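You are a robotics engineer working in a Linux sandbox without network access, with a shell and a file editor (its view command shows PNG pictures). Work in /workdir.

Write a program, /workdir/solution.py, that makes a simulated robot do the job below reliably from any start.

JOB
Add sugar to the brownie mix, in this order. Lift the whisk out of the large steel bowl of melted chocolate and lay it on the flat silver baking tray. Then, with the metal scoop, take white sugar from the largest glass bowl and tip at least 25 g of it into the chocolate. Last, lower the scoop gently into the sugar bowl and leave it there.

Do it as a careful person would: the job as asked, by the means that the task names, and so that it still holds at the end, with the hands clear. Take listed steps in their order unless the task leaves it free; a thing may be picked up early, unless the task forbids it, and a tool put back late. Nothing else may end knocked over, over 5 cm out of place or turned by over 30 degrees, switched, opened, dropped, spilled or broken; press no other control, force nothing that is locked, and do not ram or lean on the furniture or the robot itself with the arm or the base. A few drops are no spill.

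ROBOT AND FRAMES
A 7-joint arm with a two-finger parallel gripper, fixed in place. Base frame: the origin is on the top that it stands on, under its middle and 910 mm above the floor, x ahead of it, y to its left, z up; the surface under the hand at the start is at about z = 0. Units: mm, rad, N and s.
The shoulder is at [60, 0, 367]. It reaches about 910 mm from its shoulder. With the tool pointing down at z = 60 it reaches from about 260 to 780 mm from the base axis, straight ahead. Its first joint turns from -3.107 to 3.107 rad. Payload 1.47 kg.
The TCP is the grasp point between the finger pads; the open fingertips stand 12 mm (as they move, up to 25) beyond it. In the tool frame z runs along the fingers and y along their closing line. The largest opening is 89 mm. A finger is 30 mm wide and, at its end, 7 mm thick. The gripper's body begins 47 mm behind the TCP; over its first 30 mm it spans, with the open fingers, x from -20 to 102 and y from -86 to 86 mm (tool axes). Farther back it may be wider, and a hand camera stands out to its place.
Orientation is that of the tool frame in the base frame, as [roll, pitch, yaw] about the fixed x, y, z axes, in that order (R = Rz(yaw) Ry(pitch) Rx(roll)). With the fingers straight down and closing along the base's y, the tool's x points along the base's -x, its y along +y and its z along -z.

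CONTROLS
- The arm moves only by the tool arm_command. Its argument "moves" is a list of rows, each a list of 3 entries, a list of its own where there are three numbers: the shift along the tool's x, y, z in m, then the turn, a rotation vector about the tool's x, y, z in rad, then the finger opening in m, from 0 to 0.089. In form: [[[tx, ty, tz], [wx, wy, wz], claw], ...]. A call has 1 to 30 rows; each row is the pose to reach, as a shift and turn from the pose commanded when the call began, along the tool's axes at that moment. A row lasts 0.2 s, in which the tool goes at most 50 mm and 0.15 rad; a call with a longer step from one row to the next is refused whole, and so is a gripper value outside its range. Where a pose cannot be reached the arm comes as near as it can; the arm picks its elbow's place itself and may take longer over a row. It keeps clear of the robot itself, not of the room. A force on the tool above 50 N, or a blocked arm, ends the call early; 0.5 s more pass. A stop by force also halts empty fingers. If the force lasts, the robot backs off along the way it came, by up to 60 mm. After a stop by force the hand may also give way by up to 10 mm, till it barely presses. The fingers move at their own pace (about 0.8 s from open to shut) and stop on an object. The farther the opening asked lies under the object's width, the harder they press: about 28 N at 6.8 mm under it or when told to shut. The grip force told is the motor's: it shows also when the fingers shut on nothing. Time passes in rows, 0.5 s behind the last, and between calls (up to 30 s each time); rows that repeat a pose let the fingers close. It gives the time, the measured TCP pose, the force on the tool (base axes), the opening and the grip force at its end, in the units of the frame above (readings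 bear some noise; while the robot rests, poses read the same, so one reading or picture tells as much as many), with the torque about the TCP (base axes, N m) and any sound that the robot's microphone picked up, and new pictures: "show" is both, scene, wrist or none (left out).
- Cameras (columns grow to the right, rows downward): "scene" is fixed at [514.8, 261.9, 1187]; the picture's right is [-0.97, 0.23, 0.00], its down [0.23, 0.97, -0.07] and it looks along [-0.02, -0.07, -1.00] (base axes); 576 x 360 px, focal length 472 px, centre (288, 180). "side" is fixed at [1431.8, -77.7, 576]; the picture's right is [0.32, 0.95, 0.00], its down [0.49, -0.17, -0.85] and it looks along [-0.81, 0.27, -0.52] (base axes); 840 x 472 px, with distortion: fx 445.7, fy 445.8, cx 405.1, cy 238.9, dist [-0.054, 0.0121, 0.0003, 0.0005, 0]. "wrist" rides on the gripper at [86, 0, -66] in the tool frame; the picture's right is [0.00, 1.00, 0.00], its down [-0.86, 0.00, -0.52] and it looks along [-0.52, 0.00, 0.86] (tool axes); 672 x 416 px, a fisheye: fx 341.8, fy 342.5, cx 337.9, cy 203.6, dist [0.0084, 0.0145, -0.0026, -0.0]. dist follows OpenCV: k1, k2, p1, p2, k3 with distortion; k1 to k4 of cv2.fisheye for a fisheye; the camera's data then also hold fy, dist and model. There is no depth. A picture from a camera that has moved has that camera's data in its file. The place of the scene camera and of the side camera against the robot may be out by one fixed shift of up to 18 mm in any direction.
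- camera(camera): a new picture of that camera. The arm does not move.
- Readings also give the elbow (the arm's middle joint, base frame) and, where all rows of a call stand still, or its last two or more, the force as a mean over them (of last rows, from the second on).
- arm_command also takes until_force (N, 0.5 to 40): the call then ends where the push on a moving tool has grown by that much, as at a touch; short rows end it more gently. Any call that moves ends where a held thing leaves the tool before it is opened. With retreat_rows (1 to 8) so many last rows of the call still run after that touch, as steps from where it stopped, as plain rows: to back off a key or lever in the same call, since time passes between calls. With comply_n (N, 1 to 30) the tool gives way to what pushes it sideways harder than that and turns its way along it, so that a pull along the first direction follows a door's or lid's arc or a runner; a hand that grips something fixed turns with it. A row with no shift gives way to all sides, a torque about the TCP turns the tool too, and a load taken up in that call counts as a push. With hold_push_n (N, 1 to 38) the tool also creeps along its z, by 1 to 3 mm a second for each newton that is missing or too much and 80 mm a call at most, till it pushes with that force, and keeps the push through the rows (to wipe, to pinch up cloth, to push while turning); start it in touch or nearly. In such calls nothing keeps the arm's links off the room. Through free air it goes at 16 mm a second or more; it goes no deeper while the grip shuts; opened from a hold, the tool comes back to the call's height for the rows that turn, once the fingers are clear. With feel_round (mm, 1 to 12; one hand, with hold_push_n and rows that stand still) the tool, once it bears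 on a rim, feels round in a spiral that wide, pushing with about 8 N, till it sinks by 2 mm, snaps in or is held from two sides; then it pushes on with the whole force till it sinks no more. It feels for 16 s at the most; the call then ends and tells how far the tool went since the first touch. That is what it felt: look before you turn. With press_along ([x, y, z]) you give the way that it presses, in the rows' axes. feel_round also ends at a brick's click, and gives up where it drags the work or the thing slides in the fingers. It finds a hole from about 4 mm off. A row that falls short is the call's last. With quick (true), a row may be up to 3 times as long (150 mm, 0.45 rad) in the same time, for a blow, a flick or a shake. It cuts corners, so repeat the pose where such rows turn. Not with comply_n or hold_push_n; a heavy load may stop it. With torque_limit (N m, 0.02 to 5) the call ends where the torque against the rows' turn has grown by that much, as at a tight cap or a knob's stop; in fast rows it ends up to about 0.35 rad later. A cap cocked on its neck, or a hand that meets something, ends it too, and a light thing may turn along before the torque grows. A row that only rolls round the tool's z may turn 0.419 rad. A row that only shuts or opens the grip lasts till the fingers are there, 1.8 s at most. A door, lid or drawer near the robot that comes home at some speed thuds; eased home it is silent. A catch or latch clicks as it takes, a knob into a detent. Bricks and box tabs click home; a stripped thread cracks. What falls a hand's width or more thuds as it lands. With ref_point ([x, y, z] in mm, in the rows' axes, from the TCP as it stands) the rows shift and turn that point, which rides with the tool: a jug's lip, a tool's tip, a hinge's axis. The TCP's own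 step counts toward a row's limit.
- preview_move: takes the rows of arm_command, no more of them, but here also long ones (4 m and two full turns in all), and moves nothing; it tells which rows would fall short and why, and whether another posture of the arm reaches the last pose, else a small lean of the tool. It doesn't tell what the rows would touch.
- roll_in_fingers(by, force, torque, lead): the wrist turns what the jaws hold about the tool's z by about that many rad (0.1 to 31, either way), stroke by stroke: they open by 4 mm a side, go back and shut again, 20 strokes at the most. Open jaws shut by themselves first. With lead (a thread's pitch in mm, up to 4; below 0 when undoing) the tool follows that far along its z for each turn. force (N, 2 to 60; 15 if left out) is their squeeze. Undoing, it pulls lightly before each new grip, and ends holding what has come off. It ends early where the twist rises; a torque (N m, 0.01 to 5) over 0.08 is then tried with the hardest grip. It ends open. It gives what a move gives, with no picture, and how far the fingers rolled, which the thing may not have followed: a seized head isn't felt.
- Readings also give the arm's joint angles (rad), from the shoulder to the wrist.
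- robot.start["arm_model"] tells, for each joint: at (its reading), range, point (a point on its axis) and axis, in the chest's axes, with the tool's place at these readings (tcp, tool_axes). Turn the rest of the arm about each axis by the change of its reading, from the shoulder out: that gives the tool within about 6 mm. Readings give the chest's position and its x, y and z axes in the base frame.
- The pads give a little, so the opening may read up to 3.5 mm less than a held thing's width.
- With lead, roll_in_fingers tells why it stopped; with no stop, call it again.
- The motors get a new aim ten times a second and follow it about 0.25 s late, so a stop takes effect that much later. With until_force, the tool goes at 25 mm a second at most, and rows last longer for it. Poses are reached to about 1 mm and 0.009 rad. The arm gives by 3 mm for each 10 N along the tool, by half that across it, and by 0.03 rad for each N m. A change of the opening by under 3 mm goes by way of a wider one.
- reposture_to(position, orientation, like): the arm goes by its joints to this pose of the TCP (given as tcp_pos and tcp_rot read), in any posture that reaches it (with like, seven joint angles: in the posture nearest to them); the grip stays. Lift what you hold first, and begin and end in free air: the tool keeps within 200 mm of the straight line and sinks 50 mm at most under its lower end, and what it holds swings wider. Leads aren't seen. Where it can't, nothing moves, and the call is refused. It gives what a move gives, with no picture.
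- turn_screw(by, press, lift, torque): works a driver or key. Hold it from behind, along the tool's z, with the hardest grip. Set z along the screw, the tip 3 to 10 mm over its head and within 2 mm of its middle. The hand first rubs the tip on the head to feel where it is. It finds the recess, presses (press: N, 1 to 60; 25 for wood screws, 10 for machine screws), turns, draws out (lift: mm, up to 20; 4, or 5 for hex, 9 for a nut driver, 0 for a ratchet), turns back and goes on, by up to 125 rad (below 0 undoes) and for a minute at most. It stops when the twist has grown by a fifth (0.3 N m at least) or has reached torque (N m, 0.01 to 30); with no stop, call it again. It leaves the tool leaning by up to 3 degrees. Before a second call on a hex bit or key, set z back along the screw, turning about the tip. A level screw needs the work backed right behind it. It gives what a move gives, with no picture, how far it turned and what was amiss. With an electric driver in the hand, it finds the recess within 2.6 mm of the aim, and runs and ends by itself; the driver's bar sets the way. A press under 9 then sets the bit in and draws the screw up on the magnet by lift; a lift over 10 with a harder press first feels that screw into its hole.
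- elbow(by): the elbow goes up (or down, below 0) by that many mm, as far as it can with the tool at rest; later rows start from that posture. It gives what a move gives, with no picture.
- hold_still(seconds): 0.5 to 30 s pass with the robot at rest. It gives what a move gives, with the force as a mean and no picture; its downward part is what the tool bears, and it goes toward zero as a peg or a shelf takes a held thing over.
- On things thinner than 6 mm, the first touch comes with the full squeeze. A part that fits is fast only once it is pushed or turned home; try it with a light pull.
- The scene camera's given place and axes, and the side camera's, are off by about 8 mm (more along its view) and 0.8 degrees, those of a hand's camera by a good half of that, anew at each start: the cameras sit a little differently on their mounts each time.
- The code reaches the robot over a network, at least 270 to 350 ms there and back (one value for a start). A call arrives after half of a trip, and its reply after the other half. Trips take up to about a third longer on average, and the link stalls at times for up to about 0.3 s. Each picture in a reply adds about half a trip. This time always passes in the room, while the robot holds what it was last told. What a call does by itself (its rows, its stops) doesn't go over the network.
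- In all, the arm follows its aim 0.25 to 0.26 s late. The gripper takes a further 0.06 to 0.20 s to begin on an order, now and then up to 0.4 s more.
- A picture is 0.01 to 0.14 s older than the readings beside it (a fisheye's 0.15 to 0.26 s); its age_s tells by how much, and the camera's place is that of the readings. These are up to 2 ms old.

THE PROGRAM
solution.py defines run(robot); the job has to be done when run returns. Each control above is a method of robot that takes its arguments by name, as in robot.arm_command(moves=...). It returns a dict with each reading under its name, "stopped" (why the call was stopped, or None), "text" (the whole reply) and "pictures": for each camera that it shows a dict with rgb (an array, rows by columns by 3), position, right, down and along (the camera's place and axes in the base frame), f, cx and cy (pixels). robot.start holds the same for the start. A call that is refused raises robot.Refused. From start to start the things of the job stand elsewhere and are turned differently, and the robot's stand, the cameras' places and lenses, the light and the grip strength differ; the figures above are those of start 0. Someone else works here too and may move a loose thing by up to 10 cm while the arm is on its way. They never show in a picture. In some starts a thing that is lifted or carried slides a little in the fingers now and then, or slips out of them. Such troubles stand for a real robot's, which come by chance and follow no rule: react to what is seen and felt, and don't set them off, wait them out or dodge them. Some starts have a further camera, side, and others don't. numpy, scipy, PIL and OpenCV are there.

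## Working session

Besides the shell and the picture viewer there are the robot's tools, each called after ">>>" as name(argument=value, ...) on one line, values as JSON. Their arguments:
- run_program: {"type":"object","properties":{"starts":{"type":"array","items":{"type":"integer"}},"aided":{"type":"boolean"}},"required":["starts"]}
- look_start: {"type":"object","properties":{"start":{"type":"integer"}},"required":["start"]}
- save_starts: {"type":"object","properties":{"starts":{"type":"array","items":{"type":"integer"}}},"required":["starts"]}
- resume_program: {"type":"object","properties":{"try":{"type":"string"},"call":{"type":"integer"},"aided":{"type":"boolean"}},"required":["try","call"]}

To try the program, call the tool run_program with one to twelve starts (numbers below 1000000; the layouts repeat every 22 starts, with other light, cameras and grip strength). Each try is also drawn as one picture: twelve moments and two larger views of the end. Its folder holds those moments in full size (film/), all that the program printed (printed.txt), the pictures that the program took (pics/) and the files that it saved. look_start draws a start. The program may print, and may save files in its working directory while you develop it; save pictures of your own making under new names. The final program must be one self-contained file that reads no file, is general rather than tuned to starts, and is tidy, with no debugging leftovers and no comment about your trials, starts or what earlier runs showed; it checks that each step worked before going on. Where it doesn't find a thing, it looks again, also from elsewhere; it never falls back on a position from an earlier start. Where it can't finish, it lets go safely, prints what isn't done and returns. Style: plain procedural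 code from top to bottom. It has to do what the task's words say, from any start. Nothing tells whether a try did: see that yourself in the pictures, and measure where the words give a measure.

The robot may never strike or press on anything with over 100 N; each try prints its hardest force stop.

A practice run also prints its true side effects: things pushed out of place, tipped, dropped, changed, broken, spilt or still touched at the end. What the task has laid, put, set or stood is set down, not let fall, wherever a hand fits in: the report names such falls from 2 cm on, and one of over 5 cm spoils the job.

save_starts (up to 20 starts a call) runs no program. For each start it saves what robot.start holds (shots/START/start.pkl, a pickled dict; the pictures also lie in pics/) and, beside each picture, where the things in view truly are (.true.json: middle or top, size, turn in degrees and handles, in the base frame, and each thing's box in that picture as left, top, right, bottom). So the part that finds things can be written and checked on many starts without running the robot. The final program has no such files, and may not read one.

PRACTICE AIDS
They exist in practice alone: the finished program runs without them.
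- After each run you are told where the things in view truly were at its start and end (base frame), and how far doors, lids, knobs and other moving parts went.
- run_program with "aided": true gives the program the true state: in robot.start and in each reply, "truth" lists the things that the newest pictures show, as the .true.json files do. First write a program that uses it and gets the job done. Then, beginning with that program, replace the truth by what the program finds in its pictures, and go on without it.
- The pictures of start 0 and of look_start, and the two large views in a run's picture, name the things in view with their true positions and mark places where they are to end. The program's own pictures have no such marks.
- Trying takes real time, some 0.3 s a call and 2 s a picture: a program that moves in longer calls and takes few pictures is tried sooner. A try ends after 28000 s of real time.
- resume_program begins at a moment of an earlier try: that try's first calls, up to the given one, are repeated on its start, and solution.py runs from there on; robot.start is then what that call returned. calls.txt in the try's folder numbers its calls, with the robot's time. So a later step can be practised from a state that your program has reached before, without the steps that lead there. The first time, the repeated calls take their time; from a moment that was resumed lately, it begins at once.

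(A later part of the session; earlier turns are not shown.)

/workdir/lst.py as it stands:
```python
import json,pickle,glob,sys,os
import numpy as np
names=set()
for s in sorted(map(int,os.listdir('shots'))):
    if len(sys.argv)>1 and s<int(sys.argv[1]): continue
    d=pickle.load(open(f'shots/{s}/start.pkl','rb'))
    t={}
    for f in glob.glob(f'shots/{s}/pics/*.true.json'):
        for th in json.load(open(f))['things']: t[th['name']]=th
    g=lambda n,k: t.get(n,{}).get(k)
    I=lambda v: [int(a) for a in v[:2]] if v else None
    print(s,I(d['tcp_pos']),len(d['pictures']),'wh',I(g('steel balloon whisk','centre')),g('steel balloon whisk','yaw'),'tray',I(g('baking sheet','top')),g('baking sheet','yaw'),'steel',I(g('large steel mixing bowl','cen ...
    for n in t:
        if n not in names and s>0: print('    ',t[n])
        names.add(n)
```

```bash
cd /workdir; python3 lst.py 20 | grep -v "^   "; python3 - <<'E'
from PIL import Image
import json
# zoomed scoop in side + wrist views
tiles=[]
for s in range(0,22):
    for cam in ['side','wrist']:
        try: t=json.load(open(f'/workdir/shots/{s}/pics/000_{cam}.true.json'))
        except: continue
        for th in t['things']:
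            if th['name']=='flour scoop' and 'box' in th:
                l,tp,r,b=th['box']; w=max(r-l,b-tp)
                im=Image.open(f'/workdir/shots/{s}/pics/000_{cam}.png')
                if l<0 or tp<0 or r>im.width or b>im.height: continue
                cx,cy=(l+r)/2,(tp+b)/2
                tiles.append((w,im.crop((int(cx-w*.6),int(cy-w*.6),int(cx+w*.6),int(cy+w*.6))).resize((400,400),Image.BICUBIC)))
tiles.sort(key=lambda t:-t[0])
print([t[0] for t in tiles])
M=Image.new('RGB',(1600,1200))
sel=tiles[:4]+[t for t in tiles if t[0]<110][:8]
for i,(w,t) in enumerate(sel): M.paste(t,((i%4)*400,(i//4)*400))
M.save('/workdir/pics/scoops.png')
E
```

```text
20 [458, -62] 3 wh [696, 241] 140.0 tray [850, -8] 0.0 steel [645, 295] sugar [350, 192] scoop [436, -16] -6.0
21 [361, 134] 3 wh [670, 279] 140.0 tray [824, 30] 0.0 steel [619, 333] sugar [265, 275] scoop [357, -63] -161.0
22 [365, 63] 3 wh [733, 229] 140.0 tray [886, -20] 0.0 steel [682, 283] sugar [278, 157] scoop [381, -51] 174.0
23 [454, -89] 3 wh [650, 279] 140.0 tray [804, 30] 0.0 steel [599, 333] sugar [271, 246] scoop [471, -27] 37.0
24 [416, 201] 3 wh [643, 279] 140.0 tray [797, 30] 0.0 steel [592, 333] sugar [297, 230] scoop [432, -20] 5.0
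25 [447, -203] 3 wh [702, 279] 140.0 tray [855, 30] 0.0 steel [651, 333] sugar [355, 230] scoop [396, 7] 159.0
26 [482, 217] 3 wh [696, 251] 140.0 tray [850, 2] 0.0 steel [645, 305] sugar [288, 235] scoop [428, -21] 0.0
27 [431, -167] 3 wh [696, 230] 140.0 tray [850, -19] 0.0 steel [645, 284] sugar [284, 262] scoop [400, -2] -1.0
28 [231, 478] 3 wh [696, 302] 140.0 tray [850, 53] 0.0 steel [645, 356] sugar [292, 325] scoop [449, 62] 27.0
29 [424, -183] 3 wh [721, 279] 140.0 tray [874, 30] 0.0 steel [670, 333] sugar [353, 220] scoop [500, -50] 179.0
30 [420, 329] 3 wh [734, 229] 140.0 tray [888, -20] 0.0 steel [683, 283] sugar [320, 206] scoop [435, -99] -158.0
31 [382, 101] 3 wh [718, 229] 140.0 tray [871, -20] 0.0 steel [667, 283] sugar [301, 244] scoop [415, -20] -11.0
32 [360, 360] 3 wh [696, 248] 140.0 tray [850, -1] 0.0 steel [645, 302] sugar [288, 269] scoop [403, 70] -177.0
33 [388, -229] 3 wh [746, 200] 140.0 tray [900, -49] 0.0 steel [695, 254] sugar [310, 184] scoop [520, -92] 8.0
34 [399, 234] 3 wh [723, 279] 140.0 tray [876, 30] 0.0 steel [672, 333] sugar [373, 289] scoop [476, -29] 96.0
35 [431, 93] 3 wh [643, 229] 140.0 tray [797, -20] 0.0 steel [592, 283] sugar [274, 215] scoop [419, -87] 74.0
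36 [444, 31] 3 wh [648, 279] 140.0 tray [802, 30] 0.0 steel [597, 333] sugar [272, 243] scoop [331, -36] -52.0
37 [353, 298] 3 wh [696, 245] 140.0 tray [845, -66] 2.0 steel [645, 299] sugar [329, 269] scoop [373, 3] -179.0
38 [489, -75] 3 wh [705, 229] 140.0 tray [858, -20] 0.0 steel [654, 283] sugar [328, 263] scoop [500, -9] 179.0
39 [379, 80] 3 wh [729, 279] 140.0 tray [883, 30] 0.0 steel [678, 333] sugar [272, 302] scoop [434, -14] -39.0
[178, 170, 161, 161, 156, 155, 153, 153, 149, 149, 147, 147, 145, 144, 142, 135, 135, 133, 129, 126, 123, 122, 120, 119, 119, 116, 113, 111, 111, 108, 106, 104, 97, 92, 91, 89, 79, 76, 52]
```

View /workdir/pics/scoops.png

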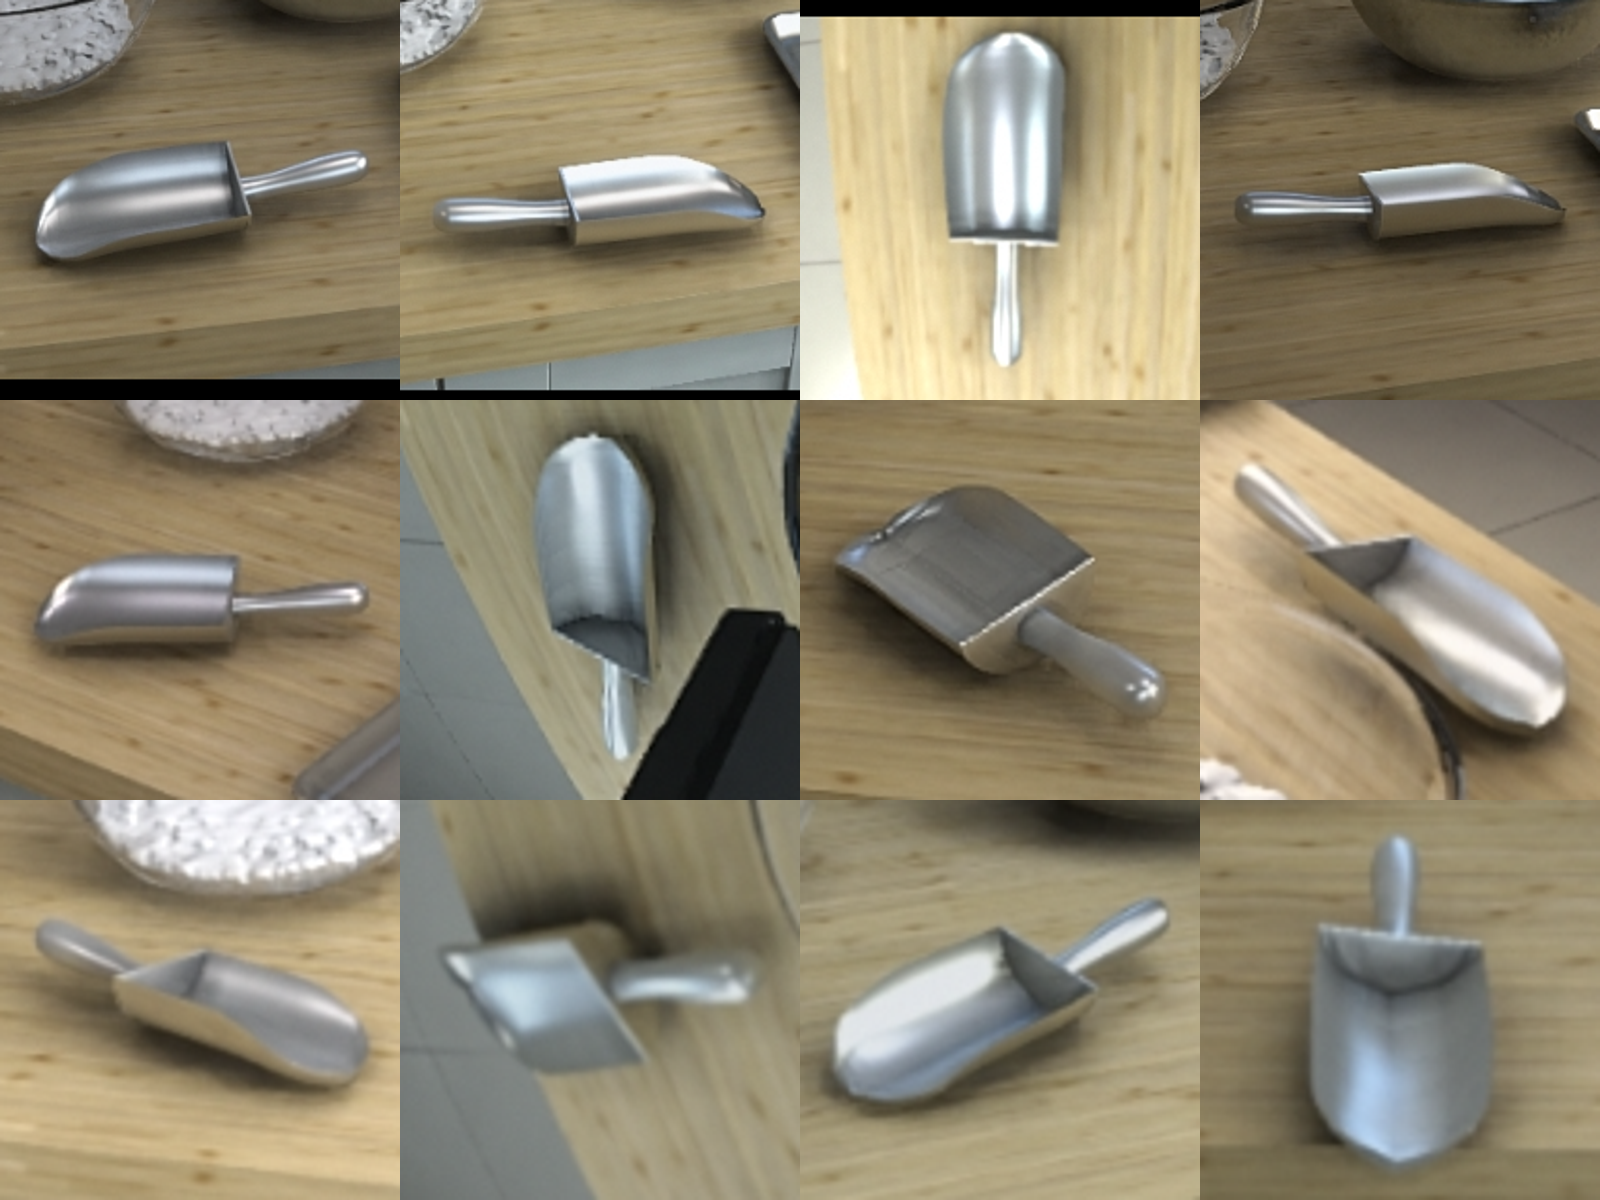

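```bash
cd /workdir; cat > kin.py <<'E'
import numpy as np, pickle
from scipy.spatial.transform import Rotation as Rot
def load(s): return pickle.load(open(f'/workdir/shots/{s}/start.pkl','rb'))
class Arm:
    def __init__(s,d):
        m=d['arm_model']; s.at=np.array(m['at']); s.rng=np.array(m['range'])
        c=np.array(d['chest position'])
        s.pt=np.array(m['point'])+c; s.ax=np.array(m['axis']); s.ax/=np.linalg.norm(s.ax,axis=1)[:,None]
        s.p0=np.array(m['tcp'])+c; s.R0=np.array(m['tool_axes']).T
    def fk(s,q):
        R=np.eye(3); t=np.zeros(3); P=[];A=[]
        for i in range(7):
            P.append(R@s.pt[i]+t); A.append(R@s.ax[i])
            Ri=Rot.from_rotvec(s.ax[i]*(q[i]-s.at[i])).as_matrix()
            t=t+R@(s.pt[i]-Ri@s.pt[i]); R=R@Ri
        return R@s.p0+t,R@s.R0,np.array(P),np.array(A)
E
python3 - <<'E'
from kin import *
np.set_printoptions(precision=2,suppress=True,linewidth=150)
for s in range(0,40,2):
    d=load(s); print(s,d['tcp_pos'],d['joint angles'],d['elbow'],d['chest position'])
a=Arm(load(0))
p,R,P,A=a.fk(np.zeros(7)); print(p,R,P,A,sep='\n')
for s in range(1,6):
    d=load(s); print(a.fk(d['joint angles'])[0],d['tcp_pos'])
for s in range(0,40,3):
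    d=load(s); 
    for c in ['wrist','side']:
        w=d['pictures'][c]
        if c=='wrist':
            R=Rot.from_euler('xyz',d['tcp_rot']).as_matrix()
            print(s,R.T@(w['position']-d['tcp_pos']),R.T@w['along'],R.T@w['right'],w['f'],w['cx'],w['cy'],w.get('dist'),w['rgb'].shape,end=' ')
        else: print(w['position'],w['f'],w['rgb'].shape)
E
```

```text
0 [368.2, -56.7, 425.5] [1.171, -1.038, -0.778, 2.211, -0.663, 1.759, -2.581] [1.5, -227.5, 548.8] [-0.0, 0.1, 367.0]
2 [238.9, 306.9, 378.0] [0.902, -0.421, 0.119, 2.299, 0.051, 1.26, -2.147] [9.2, -54.6, 656.8] [-0.1, -0.1, 367.0]
4 [445.2, -127.2, 341.0] [-1.826, -0.855, 1.161, 2.175, 0.771, 1.447, 2.18] [160.8, 187.9, 574.9] [-0.0, 0.1, 367.1]
6 [391.7, -1.8, 389.0] [0.934, -0.71, -0.702, 2.309, -0.438, 1.428, -2.712] [-9.6, -147.4, 614.5] [-0.1, -0.1, 366.9]
8 [466.4, 255.0, 359.1] [0.464, 0.016, 0.096, 1.93, -0.002, 1.196, -2.58] [108.0, 31.5, 660.5] [-0.0, 0.2, 366.9]
10 [203.4, 413.8, 331.3] [1.14, -0.106, 0.094, 2.145, 0.01, 1.101, -1.913] [63.1, 20.4, 663.5] [0.1, 0.0, 367.2]
12 [339.9, 394.3, 325.4] [0.843, 0.051, 0.113, 1.988, -0.007, 1.105, -2.183] [101.8, 56.5, 657.2] [-0.1, 0.1, 366.9]
14 [280.4, 314.6, 362.6] [0.81, -0.312, 0.133, 2.253, 0.044, 1.199, -2.22] [27.7, -25.3, 661.3] [-0.0, 0.0, 366.9]
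16 [443.6, -182.9, 367.5] [-1.094, -0.211, 0.599, 2.107, 0.126, 1.213, 2.592] [77.8, 30.4, 662.9] [-0.1, -0.3, 367.0]
18 [143.6, 358.7, 325.5] [1.157, -0.342, 0.168, 2.384, 0.063, 1.096, -1.854] [31.9, -40.2, 659.6] [0.0, -0.1, 367.0]
20 [458.7, -62.4, 332.1] [-1.689, -0.918, 1.169, 2.192, 0.826, 1.47, 2.304] [136.9, 214.1, 561.2] [0.1, -0.0, 366.9]
22 [365.4, 63.6, 408.3] [1.246, -0.841, -0.7, 2.295, -0.501, 1.555, -2.4] [29.1, -192.5, 592.4] [0.0, -0.0, 366.9]
24 [416.5, 201.5, 364.8] [1.063, -0.258, -0.497, 2.166, -0.131, 1.206, -2.515] [65.6, -39.1, 662.9] [0.0, 0.0, 366.8]
26 [482.1, 217.6, 382.3] [0.365, -0.012, 0.112, 1.895, 0.002, 1.258, -2.667] [103.1, 23.6, 658.1] [0.0, 0.0, 366.9]
28 [231.8, 478.8, 349.1] [1.131, 0.117, 0.101, 1.836, -0.012, 1.189, -1.906] [95.5, 81.0, 652.9] [-0.1, 0.1, 367.1]
30 [420.3, 329.6, 322.5] [0.618, 0.066, 0.127, 1.976, -0.009, 1.1, -2.393] [113.8, 45.6, 660.2] [0.1, 0.2, 367.0]
32 [360.8, 360.2, 327.1] [0.77, 0.002, 0.105, 2.04, 0.0, 1.101, -2.267] [92.6, 40.4, 660.8] [-0.1, 0.0, 367.0]
34 [399.2, 234.2, 401.0] [0.852, -0.232, -0.222, 2.066, -0.052, 1.302, -2.491] [57.5, -19.3, 663.4] [0.1, -0.1, 367.1]
36 [444.6, 31.3, 419.9] [1.438, -0.737, -0.963, 2.056, -0.585, 1.566, -2.517] [82.1, -179.8, 601.9] [-0.1, -0.0, 367.0]
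38 [489.6, -75.8, 423.4] [-1.021, -0.209, 0.763, 1.922, 0.147, 1.375, 2.843] [77.1, 40.2, 662.9] [-0.1, 0.1, 367.2]
[ -40.97    0.08 1249.42]
[[-1. -0. -0.]
 [ 0. -1.  0.]
 [-0.  0.  1.]]
[[  60.      0.1   367.  ]
 [  60.      0.1   367.  ]
 [  60.07    0.08  660.  ]
 [ 112.53    0.1   660.07]
 [  35.06    0.1  1002.62]
 [  35.06    0.1  1002.62]
 [ -40.97    0.07 1099.62]]
[[ 0.  0.  1.]
 [ 0.  1.  0.]
 [ 0. -0.  1.]
 [-0.  1. -0.]
 [-0.  0.  1.]
 [ 0.  1. -0.]
 [-0.  0.  1.]]
[372.61 383.07 399.92] [371.9, 383.2, 400.3]
[239.09 306.98 378.47] [238.9, 306.9, 378.0]
[352.38 174.   388.65] [352.0, 174.0, 388.3]
[ 444.73 -126.93  340.3 ] [445.2, -127.2, 341.0]
[390.01  32.99 403.53] [390.3, 32.4, 403.4]
0 [ 85.8    0.76 -66.8 ] [-0.52 -0.    0.86] [-0.  1.  0.] 341.8 337.9 203.6 [ 0.01  0.01 -0.   -0.  ] (416, 672, 3) [1431.8  -77.7  576. ] 445.7 (472, 840, 3)
3 [ 86.6    0.69 -66.9 ] [-0.52  0.    0.86] [-0.  1. -0.] 341.8 337.9 203.6 [ 0.01  0.01 -0.   -0.  ] (416, 672, 3) [ 819.1 -992.8  563.1] 619.4 (472, 840, 3)
6 [ 85.6   -0.37 -67.1 ] [-0.52  0.    0.86] [ 0.  1. -0.] 341.8 337.9 203.6 [ 0.01  0.01 -0.   -0.  ] (416, 672, 3) [ 133.4 -948.8  557.1] 619.4 (472, 840, 3)
9 [ 86.5    0.81 -67.3 ] [-0.52  0.    0.86] [ 0.  1. -0.] 341.8 337.9 203.6 [ 0.01  0.01 -0.   -0.  ] (416, 672, 3) [ 840.4 -697.1  503.7] 619.4 (472, 840, 3)
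12 [ 85.8    0.99 -67.  ] [-0.52 -0.    0.86] [0. 1. 0.] 341.8 337.9 203.6 [ 0.01  0.01 -0.   -0.  ] (416, 672, 3) [  584.6 -1010.5   629.6] 619.4 (472, 840, 3)
15 [ 85.87  -0.59 -66.77] [-0.52  0.    0.86] [ 0.  1. -0.] 341.8 337.9 203.6 [ 0.01  0.01 -0.   -0.  ] (416, 672, 3) [ 740.9 -715.8  516.3] 587.3 (472, 840, 3)
18 [ 87.     0.22 -66.5 ] [-0.52 -0.    0.86] [-0.  1.  0.] 341.8 337.9 203.6 [ 0.01  0.01 -0.   -0.  ] (416, 672, 3) [ 809.7 -641.1  556.7] 614.8 (472, 840, 3)
21 [ 85.5   -0.39 -67.  ] [-0.52  0.    0.86] [ 0.  1. -0.] 341.8 337.9 203.6 [ 0.01  0.01 -0.   -0.  ] (416, 672, 3) [ 958.9 -590.5  566.3] 592.6 (472, 840, 3)
24 [ 87.2   -0.59 -67.  ] [-0.52  0.    0.86] [-0.  1. -0.] 341.8 337.9 203.6 [ 0.01  0.01 -0.   -0.  ] (416, 672, 3) [ 253.8 -601.5  540.4] 610.0 (472, 840, 3)
27 [ 87.2   0.9 -66.9] [-0.52  0.    0.86] [ 0.  1. -0.] 341.8 337.9 203.6 [ 0.01  0.01 -0.   -0.  ] (416, 672, 3) [  282.  -1037.9   687.1] 619.4 (472, 840, 3)
30 [ 87.2   -0.41 -67.2 ] [-0.52 -0.    0.86] [-0.  1.  0.] 341.8 337.9 203.6 [ 0.01  0.01 -0.   -0.  ] (416, 672, 3) [ 323.2 -761.8  385.8] 619.4 (472, 840, 3)
33 [ 86.1    0.79 -66.6 ] [-0.52 -0.    0.86] [-0.  1. -0.] 341.8 337.9 203.6 [ 0.01  0.01 -0.   -0.  ] (416, 672, 3) [1113.2 -627.1  574.2] 619.2 (472, 840, 3)
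36 [ 86.3   -0.99 -66.9 ] [-0.52 -0.    0.86] [-0.  1.  0.] 341.8 337.9 203.6 [ 0.01  0.01 -0.   -0.  ] (416, 672, 3) [ 770.9 -700.5  438.7] 619.4 (472, 840, 3)
39 [ 85.8    0.01 -67.1 ] [-0.52 -0.    0.86] [0. 1. 0.] 341.8 337.9 203.6 [ 0.01  0.01 -0.   -0.  ] (416, 672, 3) [ 763.5 -722.1  440. ] 619.4 (472, 840, 3)
```

```bash
cd /workdir; cat > base.py <<'E'
import numpy as np, cv2, json, pickle
from scipy.spatial.transform import Rotation as Rot
np.set_printoptions(precision=2,suppress=True,linewidth=170)
S={}
UP=np.array([0,0,1.])
def unit(v): v=np.asarray(v,float); return v/np.linalg.norm(v)
def rot(axis,a): return Rot.from_rotvec(unit(axis)*a).as_matrix()
def heading(a): return np.array([np.cos(a),np.sin(a),0.])
def frame(x,z):
    z=unit(z); x=unit(x-z*(x@z)); return np.column_stack([x,np.cross(z,x),z])
def init(robot):
    S['robot']=robot; S['r']=robot.start; S['claw']=robot.start['opening'] if robot.start['opening']>85 else 0
    S['claw']=min(S['claw'],89)
    d=robot.start if 'arm_model' in robot.start else pickle.load(open('/workdir/shots/0/start.pkl','rb'))
    m=d['arm_model']; c=np.array(d['chest position'])
    ax=np.array(m['axis']); ax/=np.linalg.norm(ax,axis=1)[:,None]
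    S['arm']=dict(at=np.array(m['at']),rng=np.array(m['range']),pt=np.array(m['point'])+c,ax=ax,p=np.array(m['tcp'])+c,R=np.array(m['tool_axes']).T)
def fk(q):
    a=S['arm']; R=np.eye(3); t=np.zeros(3); P=[];A=[]
    turns=Rot.from_rotvec(a['ax']*(q-a['at'])[:,None]).as_matrix()
    for Ri,pt,ax in zip(turns,a['pt'],a['ax']):
        P.append(R@pt+t); A.append(R@ax)
        t=t+R@(pt-Ri@pt); R=R@Ri
    return R@a['p']+t,R@a['R'],np.array(P),np.array(A)
def ik(p,R,seed,iters=80):
    q=np.array(seed,float); lo,hi=S['arm']['rng'].T
    for k in range(iters):
        pp,RR,P,A=fk(q)
        e=np.r_[(p-pp)/300,Rot.from_matrix(R@RR.T).as_rotvec()]
        J=np.vstack([np.cross(A,pp-P).T/300,A.T])
        Ji=J.T@np.linalg.inv(J@J.T+1e-3*np.eye(6))
        pull=np.zeros(7); pull[2]=-.3*q[2]
        pull-=np.maximum(q-hi+.35,0)+np.minimum(q-lo-.35,0)
        dq=Ji@e+((np.eye(7)-Ji@J)@pull if k<iters-15 else 0)
        q=np.clip(q+dq/max(1,np.abs(dq).max()/.3),lo+.03,hi-.03)
    return q,np.linalg.norm(e)*300
def posture(p,R):
    best=None
    q1=np.arctan2(p[1],p[0]-60); d=q1-np.arctan2(R[1,0],R[0,0]); d=(d+np.pi)%(2*np.pi)-np.pi
    for q7 in (d,d-np.sign(d)*2*np.pi):
        if abs(q7)>3.8: continue
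        q,e=ik(p,R,[q1,.2,0,2,0,1,np.clip(q7,-2.8,2.8)])
        c=e+abs(q[2])+.3*abs(q[6])
        if best is None or c<best[0]: best=(c,q,e)
    return best[1],best[2]
def pose():
    r=S['r']; return np.array(r['tcp_pos'],float),Rot.from_euler('xyz',r['tcp_rot']).as_matrix()
def log(tag):
    r=S['r']; print(tag,'t=%.1f'%r['clock'],np.array(r['tcp_pos']),'F',r['wrist_force'],'T',r['wrist_torque'],'op',r['opening'],r['grasp_force'],'q',np.array(r['joint angles']),r['stopped'],r.get('sound',''))
def repost(p,R):
    q,e=posture(p,R)
    S['r']=S['robot'].reposture_to(position=[float(v) for v in p],orientation=Rot.from_matrix(R).as_euler('xyz').tolist(),like=q.tolist())
def move(way,step=40,turn=.12,claw=None,hold=0,**kw):
    if claw is not None: S['claw']=claw
    p,R=pose(); seq=[]
    for p1,R1 in way:
        w=Rot.from_matrix(R.T@R1).as_rotvec()
        n=max(1,int(np.ceil(max(np.linalg.norm(p1-p)/step,np.linalg.norm(w)/turn))))
        for i in range(1,n+1): seq.append((p+(p1-p)*i/n,R@Rot.from_rotvec(w*i/n).as_matrix()))
        p,R=p1,R1
    seq+=[seq[-1]]*hold
    while seq:
        part,seq=seq[:24],seq[24:]
        p,R=pose()
        rows=[[(R.T@(a-p)/1000).tolist(),Rot.from_matrix(R.T@B).as_rotvec().tolist(),S['claw']/1000] for a,B in part]
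        S['r']=S['robot'].arm_command(moves=rows,**kw)
        if S['r']['stopped']: return False
    return True
def grip(w,n=5):
    S['claw']=w
    S['r']=S['robot'].arm_command(moves=[[[0,0,0],[0,0,0],w/1000]]*n)
def pic(cam):
    r=S['robot'].camera(camera=cam); S['truth']=r.get('truth'); return r['pictures'][cam]
def still(t):
    S['r']=S['robot'].hold_still(seconds=t); return np.array(S['r']['wrist_force']),np.array(S['r']['wrist_torque'])
def thing(truth,name):
    return [t for t in truth if t['name']==name][0]
CAM_P=np.array([86,0,-66.5]); CAM_A=unit([-.5173,0,.8558])
def view_pose(target,dist,along,xhint):
    along=unit(along); y=unit(np.cross(along,xhint))
    R=np.column_stack([np.cross(y,along),y,along])@rot([0,1,0],np.arcsin(.5173))
    return np.asarray(target,float)-along*dist-R@CAM_P,R
E
cat > e1.py <<'E'
def run(robot):
    init(robot)
    T=robot.start['truth']; print(T)
    sc=np.array(thing(T,'flour scoop')['centre']); su=np.array(thing(T,'large glass bowl of sugar')['centre'])
    wh=np.array(thing(T,'steel balloon whisk')['centre']); st=np.array(thing(T,'large steel mixing bowl')['centre']); tr=np.array(thing(T,'baking sheet')['top'])
    d=np.radians
    def tilt(az,a): return heading(d(az))*np.sin(d(a))-UP*np.cos(d(a))
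    views=[(sc,380,tilt(0,0),heading(0)),(sc,230,tilt(0,0),heading(d(-90))),(sc,260,tilt(90,60),heading(d(-90))),(sc,260,tilt(180,45),heading(d(0))),
       (su,400,tilt(0,0),heading(d(0))),(su,330,tilt(90,55),heading(d(-90))),
       (st,450,tilt(0,0),heading(d(90))),(wh,300,tilt(50,10),heading(d(140))),(wh,330,tilt(50,60),heading(d(230))),(tr,450,tilt(0,30),heading(d(140)))]
    for v in views:
        p,R=view_pose(*v)
        q,e=posture(p,R); print('plan',p,q,e)
        if e>2: continue
        p0,R0=pose()
        if p0[2]<300: move([(np.r_[p0[:2],300],R0)])
        try: repost(np.r_[p[:2],max(p[2],300)],R)
        except robot.Refused as ex: print('refused',ex); continue
        log('rep')
        move([(p,R)]); log('at'); pic('wrist')
    print(S['r']['text'])
    for t in (0.5,2,2,2,10,10,30): still(t); log('still %s'%t)
    print(S['r']['text'])
E
cat base.py e1.py > solution.py
```

```text
(no output)
```

>>> run_program(starts=[0], aided=true)

```text
start 0: the program ran to its end; ended at 121 s after 40 calls; force stops 0; side effects: whisk doesn't lie flat; picture: runs/003_start0/film.png
truly, at the start (base frame, mm): steel balloon whisk middle [733.0, 229.0, 90.0], turned 140.0 degrees; baking sheet top [886.0, -20.0, 4.0], turned 0.0 degrees; flour scoop middle [381.0, -51.0, 21.0], turned 174.0 degrees; large glass bowl of sugar middle [278.0, 157.0, 53.0], turned 95.0 degrees; large steel mixing bowl middle [682.0, 283.0, 53.0], turned 0.0 degrees; sugar bowl top [278.0, 157.0, 5.0], turned 95.0 degrees
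truly, at the end (base frame, mm): steel balloon whisk middle [733.0, 229.0, 90.0], turned 140.0 degrees; baking sheet top [886.0, -20.0, 4.0], turned 0.0 degrees; flour scoop middle [381.0, -51.0, 21.0], turned 174.0 degrees; large glass bowl of sugar middle [278.0, 157.0, 53.0], turned 95.0 degrees; large steel mixing bowl middle [682.0, 283.0, 53.0], turned 0.0 degrees; sugar bowl top [278.0, 157.0, 5.0], turned 95.0 degrees; baking tray middle [886.0, -20.0, 9.0], turned 0.0 degrees
] [0.09 0.25 0.   2.12 0.74 0.52 1.76] 4.1702596539747316e-13
rep t=47.6 [618.4  92.3 300.1] F [0.3, 0.1, 0.3] T [0.02, -0.06, 0.02] op 88.4 0.0 q [ 0.13  0.14 -0.06  2.08  0.63  0.65  1.88] None 
at t=48.9 [619.   93.  238.8] F [-0.1, -0.6, 0.6] T [-0.01, 0.03, 0.0] op 88.4 0.0 q [ 0.12  0.25 -0.03  2.11  0.74  0.53  1.77] None 
plan [736.08 -47.28 319.97] [-0.22  0.74  0.04  1.05  0.37  1.33 -2.75] 6.054578033175884e-13
rep t=56.9 [735.7 -47.8 320.5] F [0.0, -0.3, -0.4] T [-0.02, 0.0, 0.01] op 88.4 0.1 q [-0.24  0.74  0.07  1.05  0.34  1.33 -2.73] None 
at t=57.9 [736.6 -47.5 318.7] F [0.1, -0.3, -0.1] T [0.0, -0.03, 0.01] op 88.4 0.0 q [-0.24  0.75  0.07  1.04  0.34  1.33 -2.73] None 
clock: 57.9
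tcp_pos: [736.6, -47.5, 318.7]
tcp_rot: [2.784, -0.143, 2.494]
wrist_force: [0.1, -0.3, -0.1]
wrist_torque: [0.0, -0.03, 0.01]
opening: 88.4
grasp_force: 0.0
joint angles: [-0.237, 0.749, 0.073, 1.042, 0.344, 1.326, -2.733]
elbow: [294.2, -54.5, 545.6]
joints allow a turn about the tool's z of: [5.934, -0.349]
chest position: [-0.0, 0.1, 367.0]
chest axes: [[1.0, 0.0, 0.0], [0.0, 1.0, 0.0], [0.0, 0.0, 1.0]]
still 0.5 t=59.8 [736.6 -47.5 318.9] F [0.0, -0.3, 0.1] T [0.0, 0.0, -0.03] op 88.4 0.1 q [-0.24  0.75  0.07  1.04  0.34  1.33 -2.73] None 
still 2 t=62.7 [736.6 -47.5 318.9] F [0.4, -0.1, -0.2] T [0.01, -0.01, -0.03] op 88.4 0.0 q [-0.24  0.75  0.07  1.04  0.34  1.33 -2.73] None 
still 2 t=65.5 [736.6 -47.5 318.9] F [0.3, 0.2, -0.2] T [0.04, -0.02, -0.01] op 88.4 0.1 q [-0.24  0.75  0.07  1.04  0.34  1.33 -2.73] None 
still 2 t=68.3 [736.6 -47.5 318.9] F [-0.3, 1.3, 0.3] T [-0.04, 0.02, 0.0] op 88.4 0.0 q [-0.24  0.75  0.07  1.04  0.34  1.33 -2.73] None 
still 10 t=79.3 [736.6 -47.5 318.9] F [0.3, 0.9, 0.8] T [-0.01, -0.01, -0.01] op 88.4 0.0 q [-0.24  0.75  0.07  1.04  0.34  1.33 -2.73] None 
still 10 t=90.1 [736.6 -47.5 318.9] F [-0.8, 0.1, 0.8] T [-0.01, 0.0, 0.0] op 88.4 0.0 q [-0.24  0.75  0.07  1.04  0.34  1.33 -2.73] None 
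still 30 t=120.9 [736.6 -47.5 318.9] F [0.9, -0.2, -0.8] T [0.01, 0.01, 0.0] op 88.4 0.1 q [-0.24  0.75  0.07  1.04  0.34  1.33 -2.73] None 
clock: 120.9
tcp_pos: [736.6, -47.5, 318.9]
tcp_rot: [2.784, -0.143, 2.494]
wrist_force: [0.9, -0.2, -0.8]
mean force: [-0.02, 0.02, 0.01]
wrist_torque: [0.01, 0.01, 0.0]
opening: 88.4
grasp_force: 0.1
joint angles: [-0.237, 0.749, 0.073, 1.042, 0.344, 1.326, -2.733]
elbow: [294.2, -54.5, 545.6]
chest position: [-0.0, 0.1, 367.0]
chest axes: [[1.0, 0.0, 0.0], [0.0, 1.0, 0.0], [0.0, 0.0, 1.0]]
```

```bash
cd /workdir; ls runs/003_start0 runs/003_start0/pics; head -c 5000 runs/003_start0/printed.txt | cut -c1-220; cat runs/003_start0/calls.txt | head -8; cat > mont.py <<'E'
import sys
from PIL import Image, ImageDraw
out=sys.argv[1]; cols=int(sys.argv[2]); sc=float(sys.argv[3]); fs=sys.argv[4:]
ims=[Image.open(f).convert('RGB') for f in fs]
w=int(max(i.width for i in ims)*sc); h=int(max(i.height for i in ims)*sc)
M=Image.new('RGB',(w*cols,h*((len(ims)+cols-1)//cols)))
for k,i in enumerate(ims):
    j=i.resize((int(i.width*sc),int(i.height*sc)),Image.LANCZOS); ImageDraw.Draw(j).text((3,3),'/'.join(fs[k].split('/')[-3:])[:60],fill=(255,255,0))
    M.paste(j,((k%cols)*w,(k//cols)*h))
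M.save(out)
E
python3 mont.py pics/a.png 3 0.9 runs/003_start0/pics/*wrist.png
```

```text
runs/003_start0:
calls.txt
film
film.png
pics
printed.txt
solution.py

runs/003_start0/pics:
000_scene.json
000_scene.png
000_side.json
000_side.png
000_wrist.json
000_wrist.png
003_wrist.json
003_wrist.png
009_wrist.json
009_wrist.png
014_wrist.json
014_wrist.png
019_wrist.json
019_wrist.png
024_wrist.json
024_wrist.png
027_wrist.json
027_wrist.png
033_wrist.json
033_wrist.png
037_wrist.json
037_wrist.png
042_wrist.json
042_wrist.png
[{'name': 'steel balloon whisk', 'centre': [733.0, 229.0, 90.0], 'size': [325.0, 70.0, 69.0], 'yaw': 140.0, 'tilt': 26, 'foot_top_z': [-15.0, 194.0]}, {'name': 'baking sheet', 'top': [886.0, -20.0, 4.0], 'size': [355.0, 
plan [341.8 -51.  299.6] [-0.29 -1.18  0.06  3.12  0.3   0.69 -0.43] 3.0572923923909495e-13
rep t=3.3 [342.3 -50.9 299.9] F [-0.3, 0.3, 0.9] T [-0.02, -0.02, 0.0] op 88.4 0.1 q [-0.29 -1.17  0.07  3.12  0.3   0.69 -0.43] None 
at t=4.4 [341.9 -51.6 299.8] F [-0.1, -0.1, 0.1] T [0.02, -0.01, -0.01] op 88.4 0.1 q [-0.29 -1.18  0.07  3.12  0.3   0.68 -0.44] None 
plan [381.  -11.8 149.6] [ 0.23  0.01  0.    2.66 -0.79  0.79  2.46] 4.29370983732446e-13
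rep t=9.9 [381.3 -11.9 300.4] F [-0.1, 0.3, -0.2] T [0.03, -0.02, 0.02] op 88.4 0.1 q [ 0.27 -0.38  0.03  2.54 -0.55  1.21  2.12] None 
at t=11.6 [379.5 -12.7 150.2] F [0.5, 1.0, 0.3] T [0.0, 0.0, -0.06] op 88.4 0.0 q [ 0.2   0.    0.03  2.66 -0.79  0.79  2.46] None 
plan [ 381.   -168.75  134.25] [-0.68  0.25 -0.    2.36  0.49  0.93  0.52] 3.3179280171642203e-13
rep t=16.4 [ 380.8 -168.8  299.7] F [0.0, -0.8, 0.1] T [0.06, -0.02, -0.06] op 88.4 0.0 q [-0.68 -0.07 -0.04  2.21  0.38  1.36  0.71] None 
at t=18.2 [ 380.7 -167.4  135.4] F [0.4, -1.1, -0.2] T [0.02, -0.01, -0.02] op 88.4 0.1 q [-0.65  0.25 -0.03  2.36  0.5   0.93  0.51] None 
plan [465.43 -51.   160.87] [-0.11  0.24 -0.    2.23 -0.03  0.91 -0.09] 3.2622843298781344e-13
rep t=22.8 [466.1 -50.2 300.4] F [0.1, -0.1, 0.1] T [0.04, 0.0, -0.02] op 88.4 0.0 q [-0.32  0.02  0.21  2.07 -0.03  1.3  -0.09] None 
at t=24.5 [466.1 -50.9 160.1] F [0.0, -0.2, 0.1] T [0.03, 0.01, 0.0] op 88.4 0.0 q [-0.3   0.25  0.19  2.22 -0.09  0.92 -0.05] None 
plan [238.8 157.  351.6] [ 1.24 -1.23 -0.03  2.91 -0.56  1.3   1.34] 1.4879215187141038e-13
rep t=29.4 [238.6 156.8 351.6] F [0.0, 0.2, -0.8] T [0.0, 0.06, 0.04] op 88.4 0.0 q [ 1.18 -1.24  0.01  2.92 -0.52  1.27  1.3 ] None 
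at t=30.5 [238.8 156.8 351.7] F [-0.4, -0.2, -0.5] T [-0.03, -0.01, -0.01] op 88.4 0.2 q [ 1.18 -1.23  0.    2.92 -0.52  1.28  1.29] None 
plan [278.    -7.78 216.23] [-0.42 -0.65  0.03  2.95  0.46  1.06  0.9 ] 2.8847656896827434e-13
rep t=33.9 [277.9  -7.3 300.3] F [0.0, 0.2, -0.4] T [0.05, -0.02, 0.0] op 88.4 0.0 q [-0.43 -0.81  0.    2.79  0.39  1.36  1.02] None 
at t=35.4 [278.3  -7.  215.1] F [-0.7, 0.6, 0.1] T [0.0, 0.03, 0.01] op 88.4 0.0 q [-0.4  -0.64  0.01  2.95  0.45  1.05  0.91] None 
plan [682.  243.8 401.6] [ 0.2   0.59  0.    1.12  0.55  1.35 -1.47] 3.151390784379901e-13
rep t=41.2 [682.5 243.7 401.1] F [0.4, 0.3, -0.4] T [0.01, -0.02, 0.05] op 88.4 0.1 q [ 0.19  0.59  0.01  1.12  0.54  1.35 -1.47] None 
at t=42.2 [681.2 244.  402.8] F [-0.2, -0.6, -0.1] T [0.01, -0.02, 0.01] op 88.4 0.1 q [ 0.19  0.59  0.01  1.12  0.54  1.34 -1.47] None 
plan [740.86 177.39 285.58] [ 0.04  1.31  0.38  0.2   0.13  1.86 -2.26] 47.38370824221282
plan [618.34  92.36 238.25] [0.09 0.25 0.   2.12 0.74 0.52 1.76] 4.1702596539747316e-13
rep t=47.6 [618.4  92.3 300.1] F [0.3, 0.1, 0.3] T [0.02, -0.06, 0.02] op 88.4 0.0 q [ 0.13  0.14 -0.06  2.08  0.63  0.65  1.88] None 
at t=48.9 [619.   93.  238.8] F [-0.1, -0.6, 0.6] T [-0.01, 0.03, 0.0] op 88.4 0.0 q [ 0.12  0.25 -0.03  2.11  0.74  0.53  1.77] None 
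plan [736.08 -47.28 319.97] [-0.22  0.74  0.04  1.05  0.37  1.33 -2.75] 6.054578033175884e-13
rep t=56.9 [735.7 -47.8 320.5] F [0.0, -0.3, -0.4] T [-0.02, 0.0, 0.01] op 88.4 0.1 q [-0.24  0.74  0.07  1.05  0.34  1.33 -2.73] None 
at t=57.9 [736.6 -47.5 318.7] F [0.1, -0.3, -0.1] T [0.0, -0.03, 0.01] op 88.4 0.0 q [-0.24  0.75  0.07  1.04  0.34  1.33 -2.73] None 
clock: 57.9
tcp_pos: [736.6, -47.5, 318.7]
tcp_rot: [2.784, -0.143, 2.494]
wrist_force: [0.1, -0.3, -0.1]
wrist_torque: [0.0, -0.03, 0.01]
opening: 88.4
grasp_force: 0.0
joint angles: [-0.237, 0.749, 0.073, 1.042, 0.344, 1.326, -2.733]
elbow: [294.2, -54.5, 545.6]
joints allow a turn about the tool's z of: [5.934, -0.349]
chest position: [-0.0, 0.1, 367.0]
chest axes: [[1.0, 0.0, 0.0], [0.0, 1.0, 0.0], [0.0, 0.0, 1.0]]
still 0.5 t=59.8 [736.6 -47.5 318.9] F [0.0, -0.3, 0.1] T [0.0, 0.0, -0.03] op 88.4 0.1 q [-0.24  0.75  0.07  1.04  0.34  1.33 -2.73] None 
still 2 t=62.7 [736.6 -47.5 318.9] F [0.4, -0.1, -0.2] T [0.01, -0.01, -0.03] op 88.4 0.0 q [-0.24  0.75  0.07  1.04  0.34  1.33 -2.73] None 
still 2 t=65.5 [736.6 -47.5 318.9] F [0.3, 0.2, -0.2] T [0.04, -0.02, -0.01] op 88.4 0.1 q [-0.24  0.75  0.07  1.04  0.3
1 3.3 s reposture_to
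2 4.4 s arm_command
3 4.8 s camera
4 6.0 s arm_command
5 9.9 s reposture_to
6 11.6 s arm_command
7 11.9 s camera
8 13.7 s arm_command
```

View /workdir/pics/a.png

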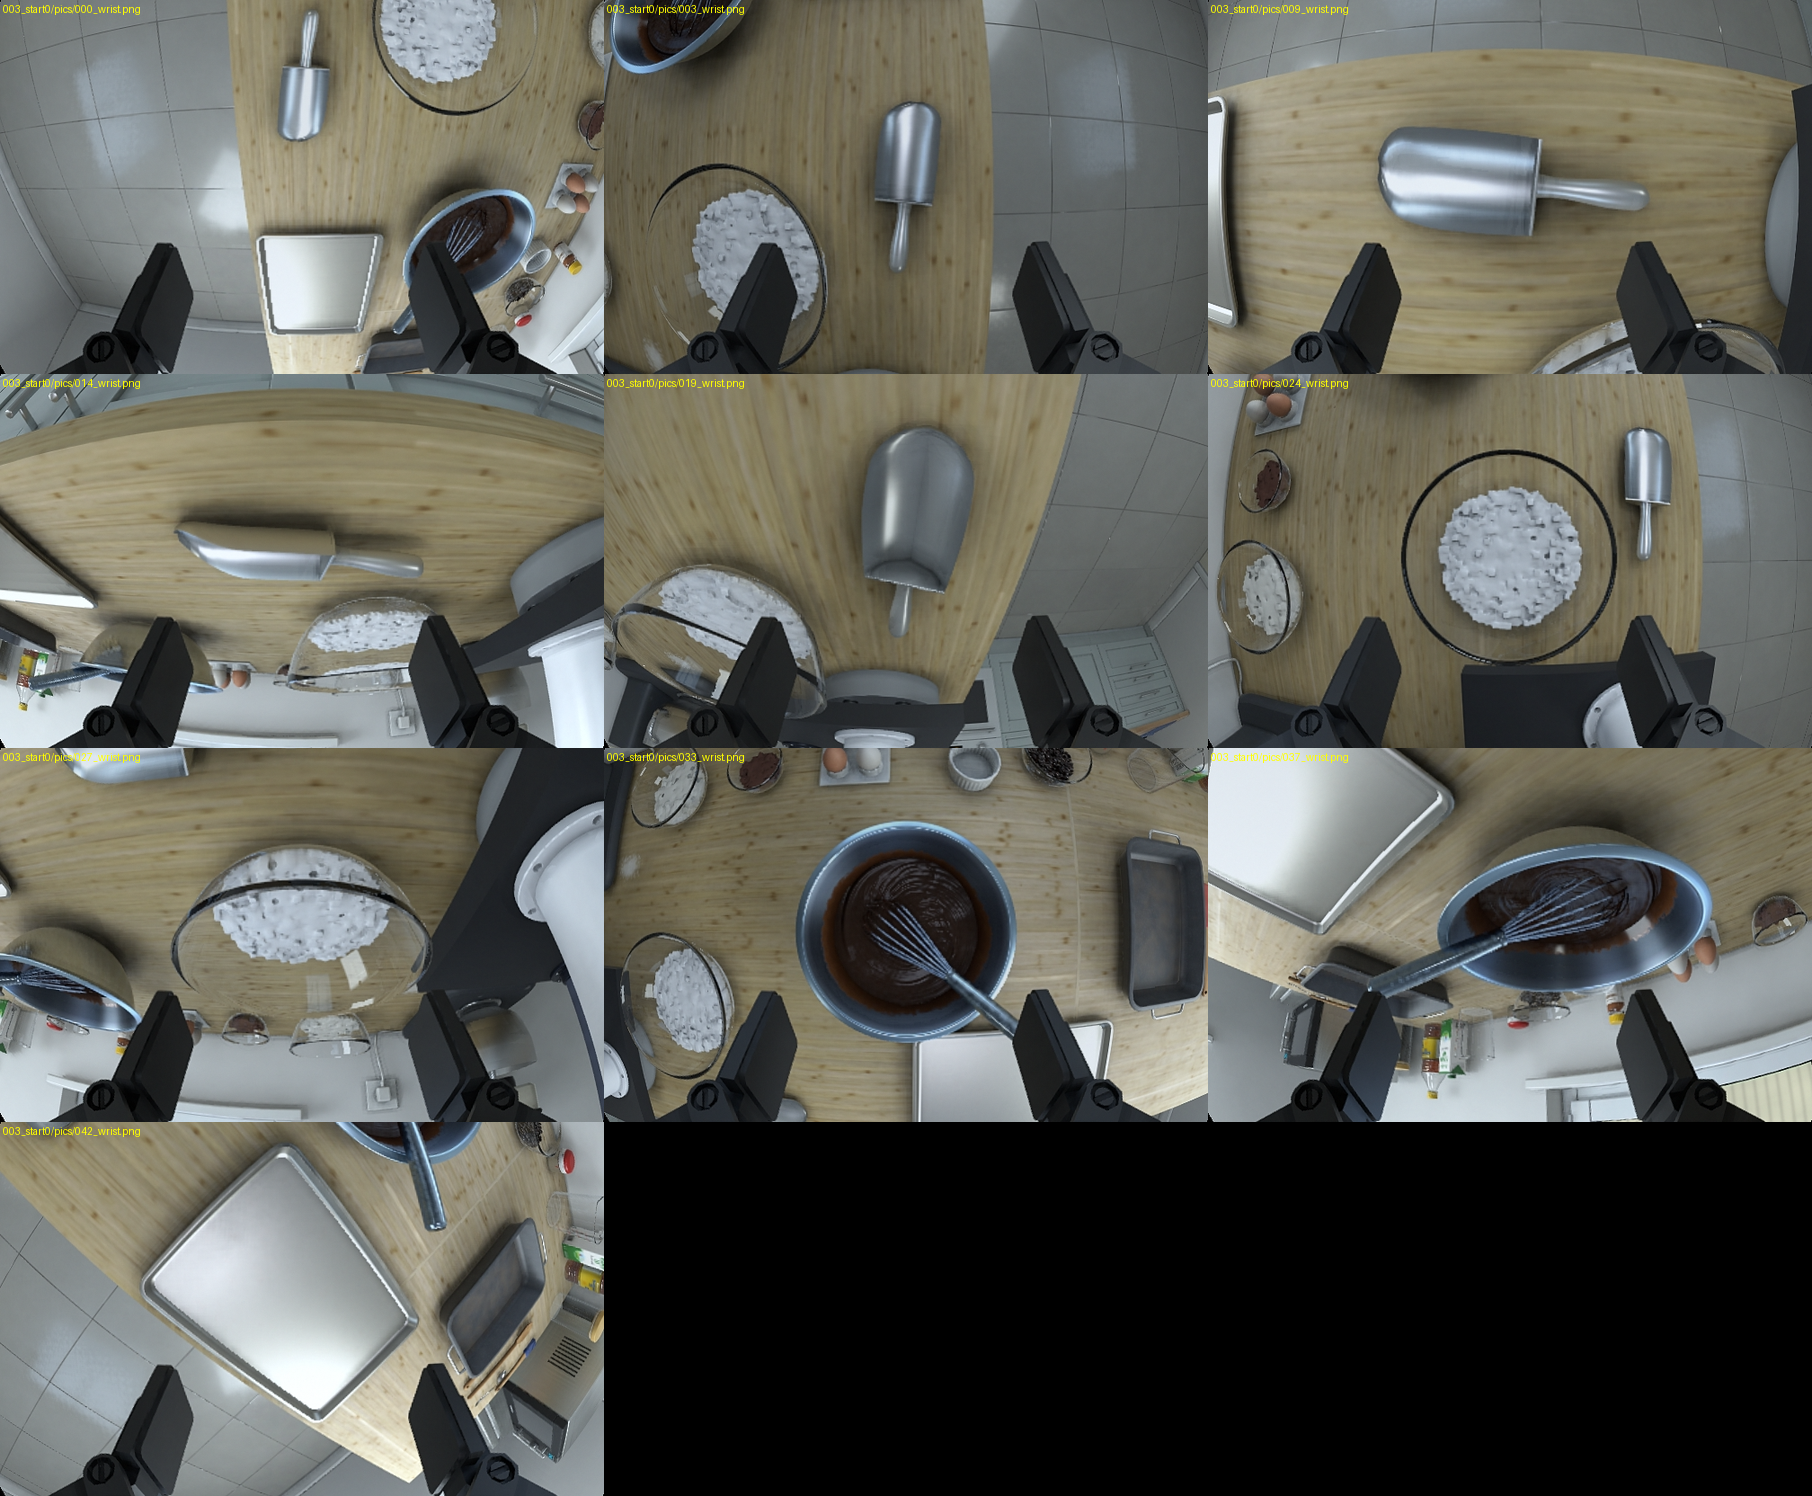

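```bash
cd /workdir; cat > vis0.py <<'E'
import numpy as np, cv2, json
def loadpic(f):
    f=f.replace('.png','')
    d=json.load(open(f+'.json'))
    for k in ('position','right','down','along'): d[k]=np.array(d[k],float)
    d['rgb']=cv2.imread(f+'.png')[:,:,::-1].copy()
    return d
def project(c,P):
    v=(np.asarray(P,float)-c['position'])@np.column_stack([c['right'],c['down'],c['along']])
    x,y,z=v[...,0],v[...,1],v[...,2]
    k=c.get('dist',np.zeros(5))
    if c.get('model')=='fisheye':
        r=np.hypot(x,y)+1e-9; t=np.arctan2(r,z); t2=t*t
        s=t*(1+t2*(k[0]+t2*(k[1]+t2*(k[2]+t2*k[3]))))/r
        a,b=x*s,y*s
    else:
        a,b=x/z,y/z; r2=a*a+b*b; s=1+r2*(k[0]+r2*(k[1]+r2*k[4]))
        a,b=a*s+2*k[2]*a*b+k[3]*(r2+2*a*a),b*s+k[2]*(r2+2*b*b)+2*k[3]*a*b
    return np.stack([c['cx']+c['f']*a,c['cy']+c.get('fy',c['f'])*b],-1)
def plane_view(c,o,eu,ev,ur,vr,res,grid=10):
    u=np.arange(ur[0],ur[1],res); v=np.arange(vr[1],vr[0],-res)
    U,V=np.meshgrid(u,v); P=np.asarray(o,float)+U[...,None]*np.asarray(eu)+V[...,None]*np.asarray(ev)
    px=project(c,P).astype(np.float32)
    im=cv2.remap(c['rgb'],px[...,0],px[...,1],cv2.INTER_CUBIC)
    if grid:
        ov=im.copy()
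        for a in range(int(np.ceil(ur[0]/grid))*grid,int(ur[1]),grid):
            x=int(round((a-ur[0])/res)); cv2.line(ov,(x,0),(x,im.shape[0]),(255,0,0) if a%(5*grid)==0 else (0,255,0),1)
            if a%(5*grid)==0: cv2.putText(im,str(a),(x+2,12),0,.45,(255,255,0),1)
        for a in range(int(np.ceil(vr[0]/grid))*grid,int(vr[1]),grid):
            y=int(round((vr[1]-a)/res)); cv2.line(ov,(0,y),(im.shape[1],y),(255,0,0) if a%(5*grid)==0 else (0,255,0),1)
            if a%(5*grid)==0: cv2.putText(im,str(a),(2,y-2),0,.45,(255,255,0),1)
        im=cv2.addWeighted(im,.78,ov,.22,0)
    return im
def stack(ims,cols):
    h=max(i.shape[0] for i in ims); w=max(i.shape[1] for i in ims)
    M=np.zeros((h*((len(ims)+cols-1)//cols),w*cols,3),np.uint8)
    for k,i in enumerate(ims):
        if i.ndim==2: i=np.dstack([i]*3)
        M[(k//cols)*h:(k//cols)*h+i.shape[0],(k%cols)*w:(k%cols)*w+i.shape[1]]=i
    return M
def save(f,im): cv2.imwrite(f,im[:,:,::-1] if im.ndim==3 else im)
def hd(a): return np.array([np.cos(np.radians(a)),np.sin(np.radians(a)),0])
E
python3 - <<'E'
from vis0 import *
L=lambda n: loadpic(f'runs/003_start0/pics/{n:03d}_wrist')
Z=np.array([0,0,1.])
ims=[plane_view(L(9),[381,-51,38],hd(-6),hd(84),(-130,130),(-60,60),.3),
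plane_view(L(9),[381,-51,25],hd(-6),hd(84),(-130,130),(-60,60),.3),
plane_view(L(14),[381,-51,0],hd(-6),Z,(-130,130),(-40,80),.3),
plane_view(L(37),[733,229,0],hd(140),Z,(-180,220),(0,200),.46),
plane_view(L(33),[733,229,90],hd(140)*np.cos(.454)-Z*np.sin(.454),hd(230),(-180,180),(-80,80),.42),
plane_view(L(27),[278,157,0],hd(0),Z,(-150,150),(-20,130),.35)]
save('pics/a.png',stack(ims,2))
ims=[plane_view(L(24),[278,157,106],hd(0),hd(90),(-160,160),(-160,160),.55),plane_view(L(24),[278,157,40],hd(0),hd(90),(-160,160),(-160,160),.55),
plane_view(L(33),[682,283,106],hd(0),hd(90),(-160,160),(-160,160),.55),plane_view(L(42),[886,-20,18],hd(0),hd(90),(-220,220),(-160,160),.75)]
save('pics/b.png',stack(ims,2))
E
```

```text
(no output)
```

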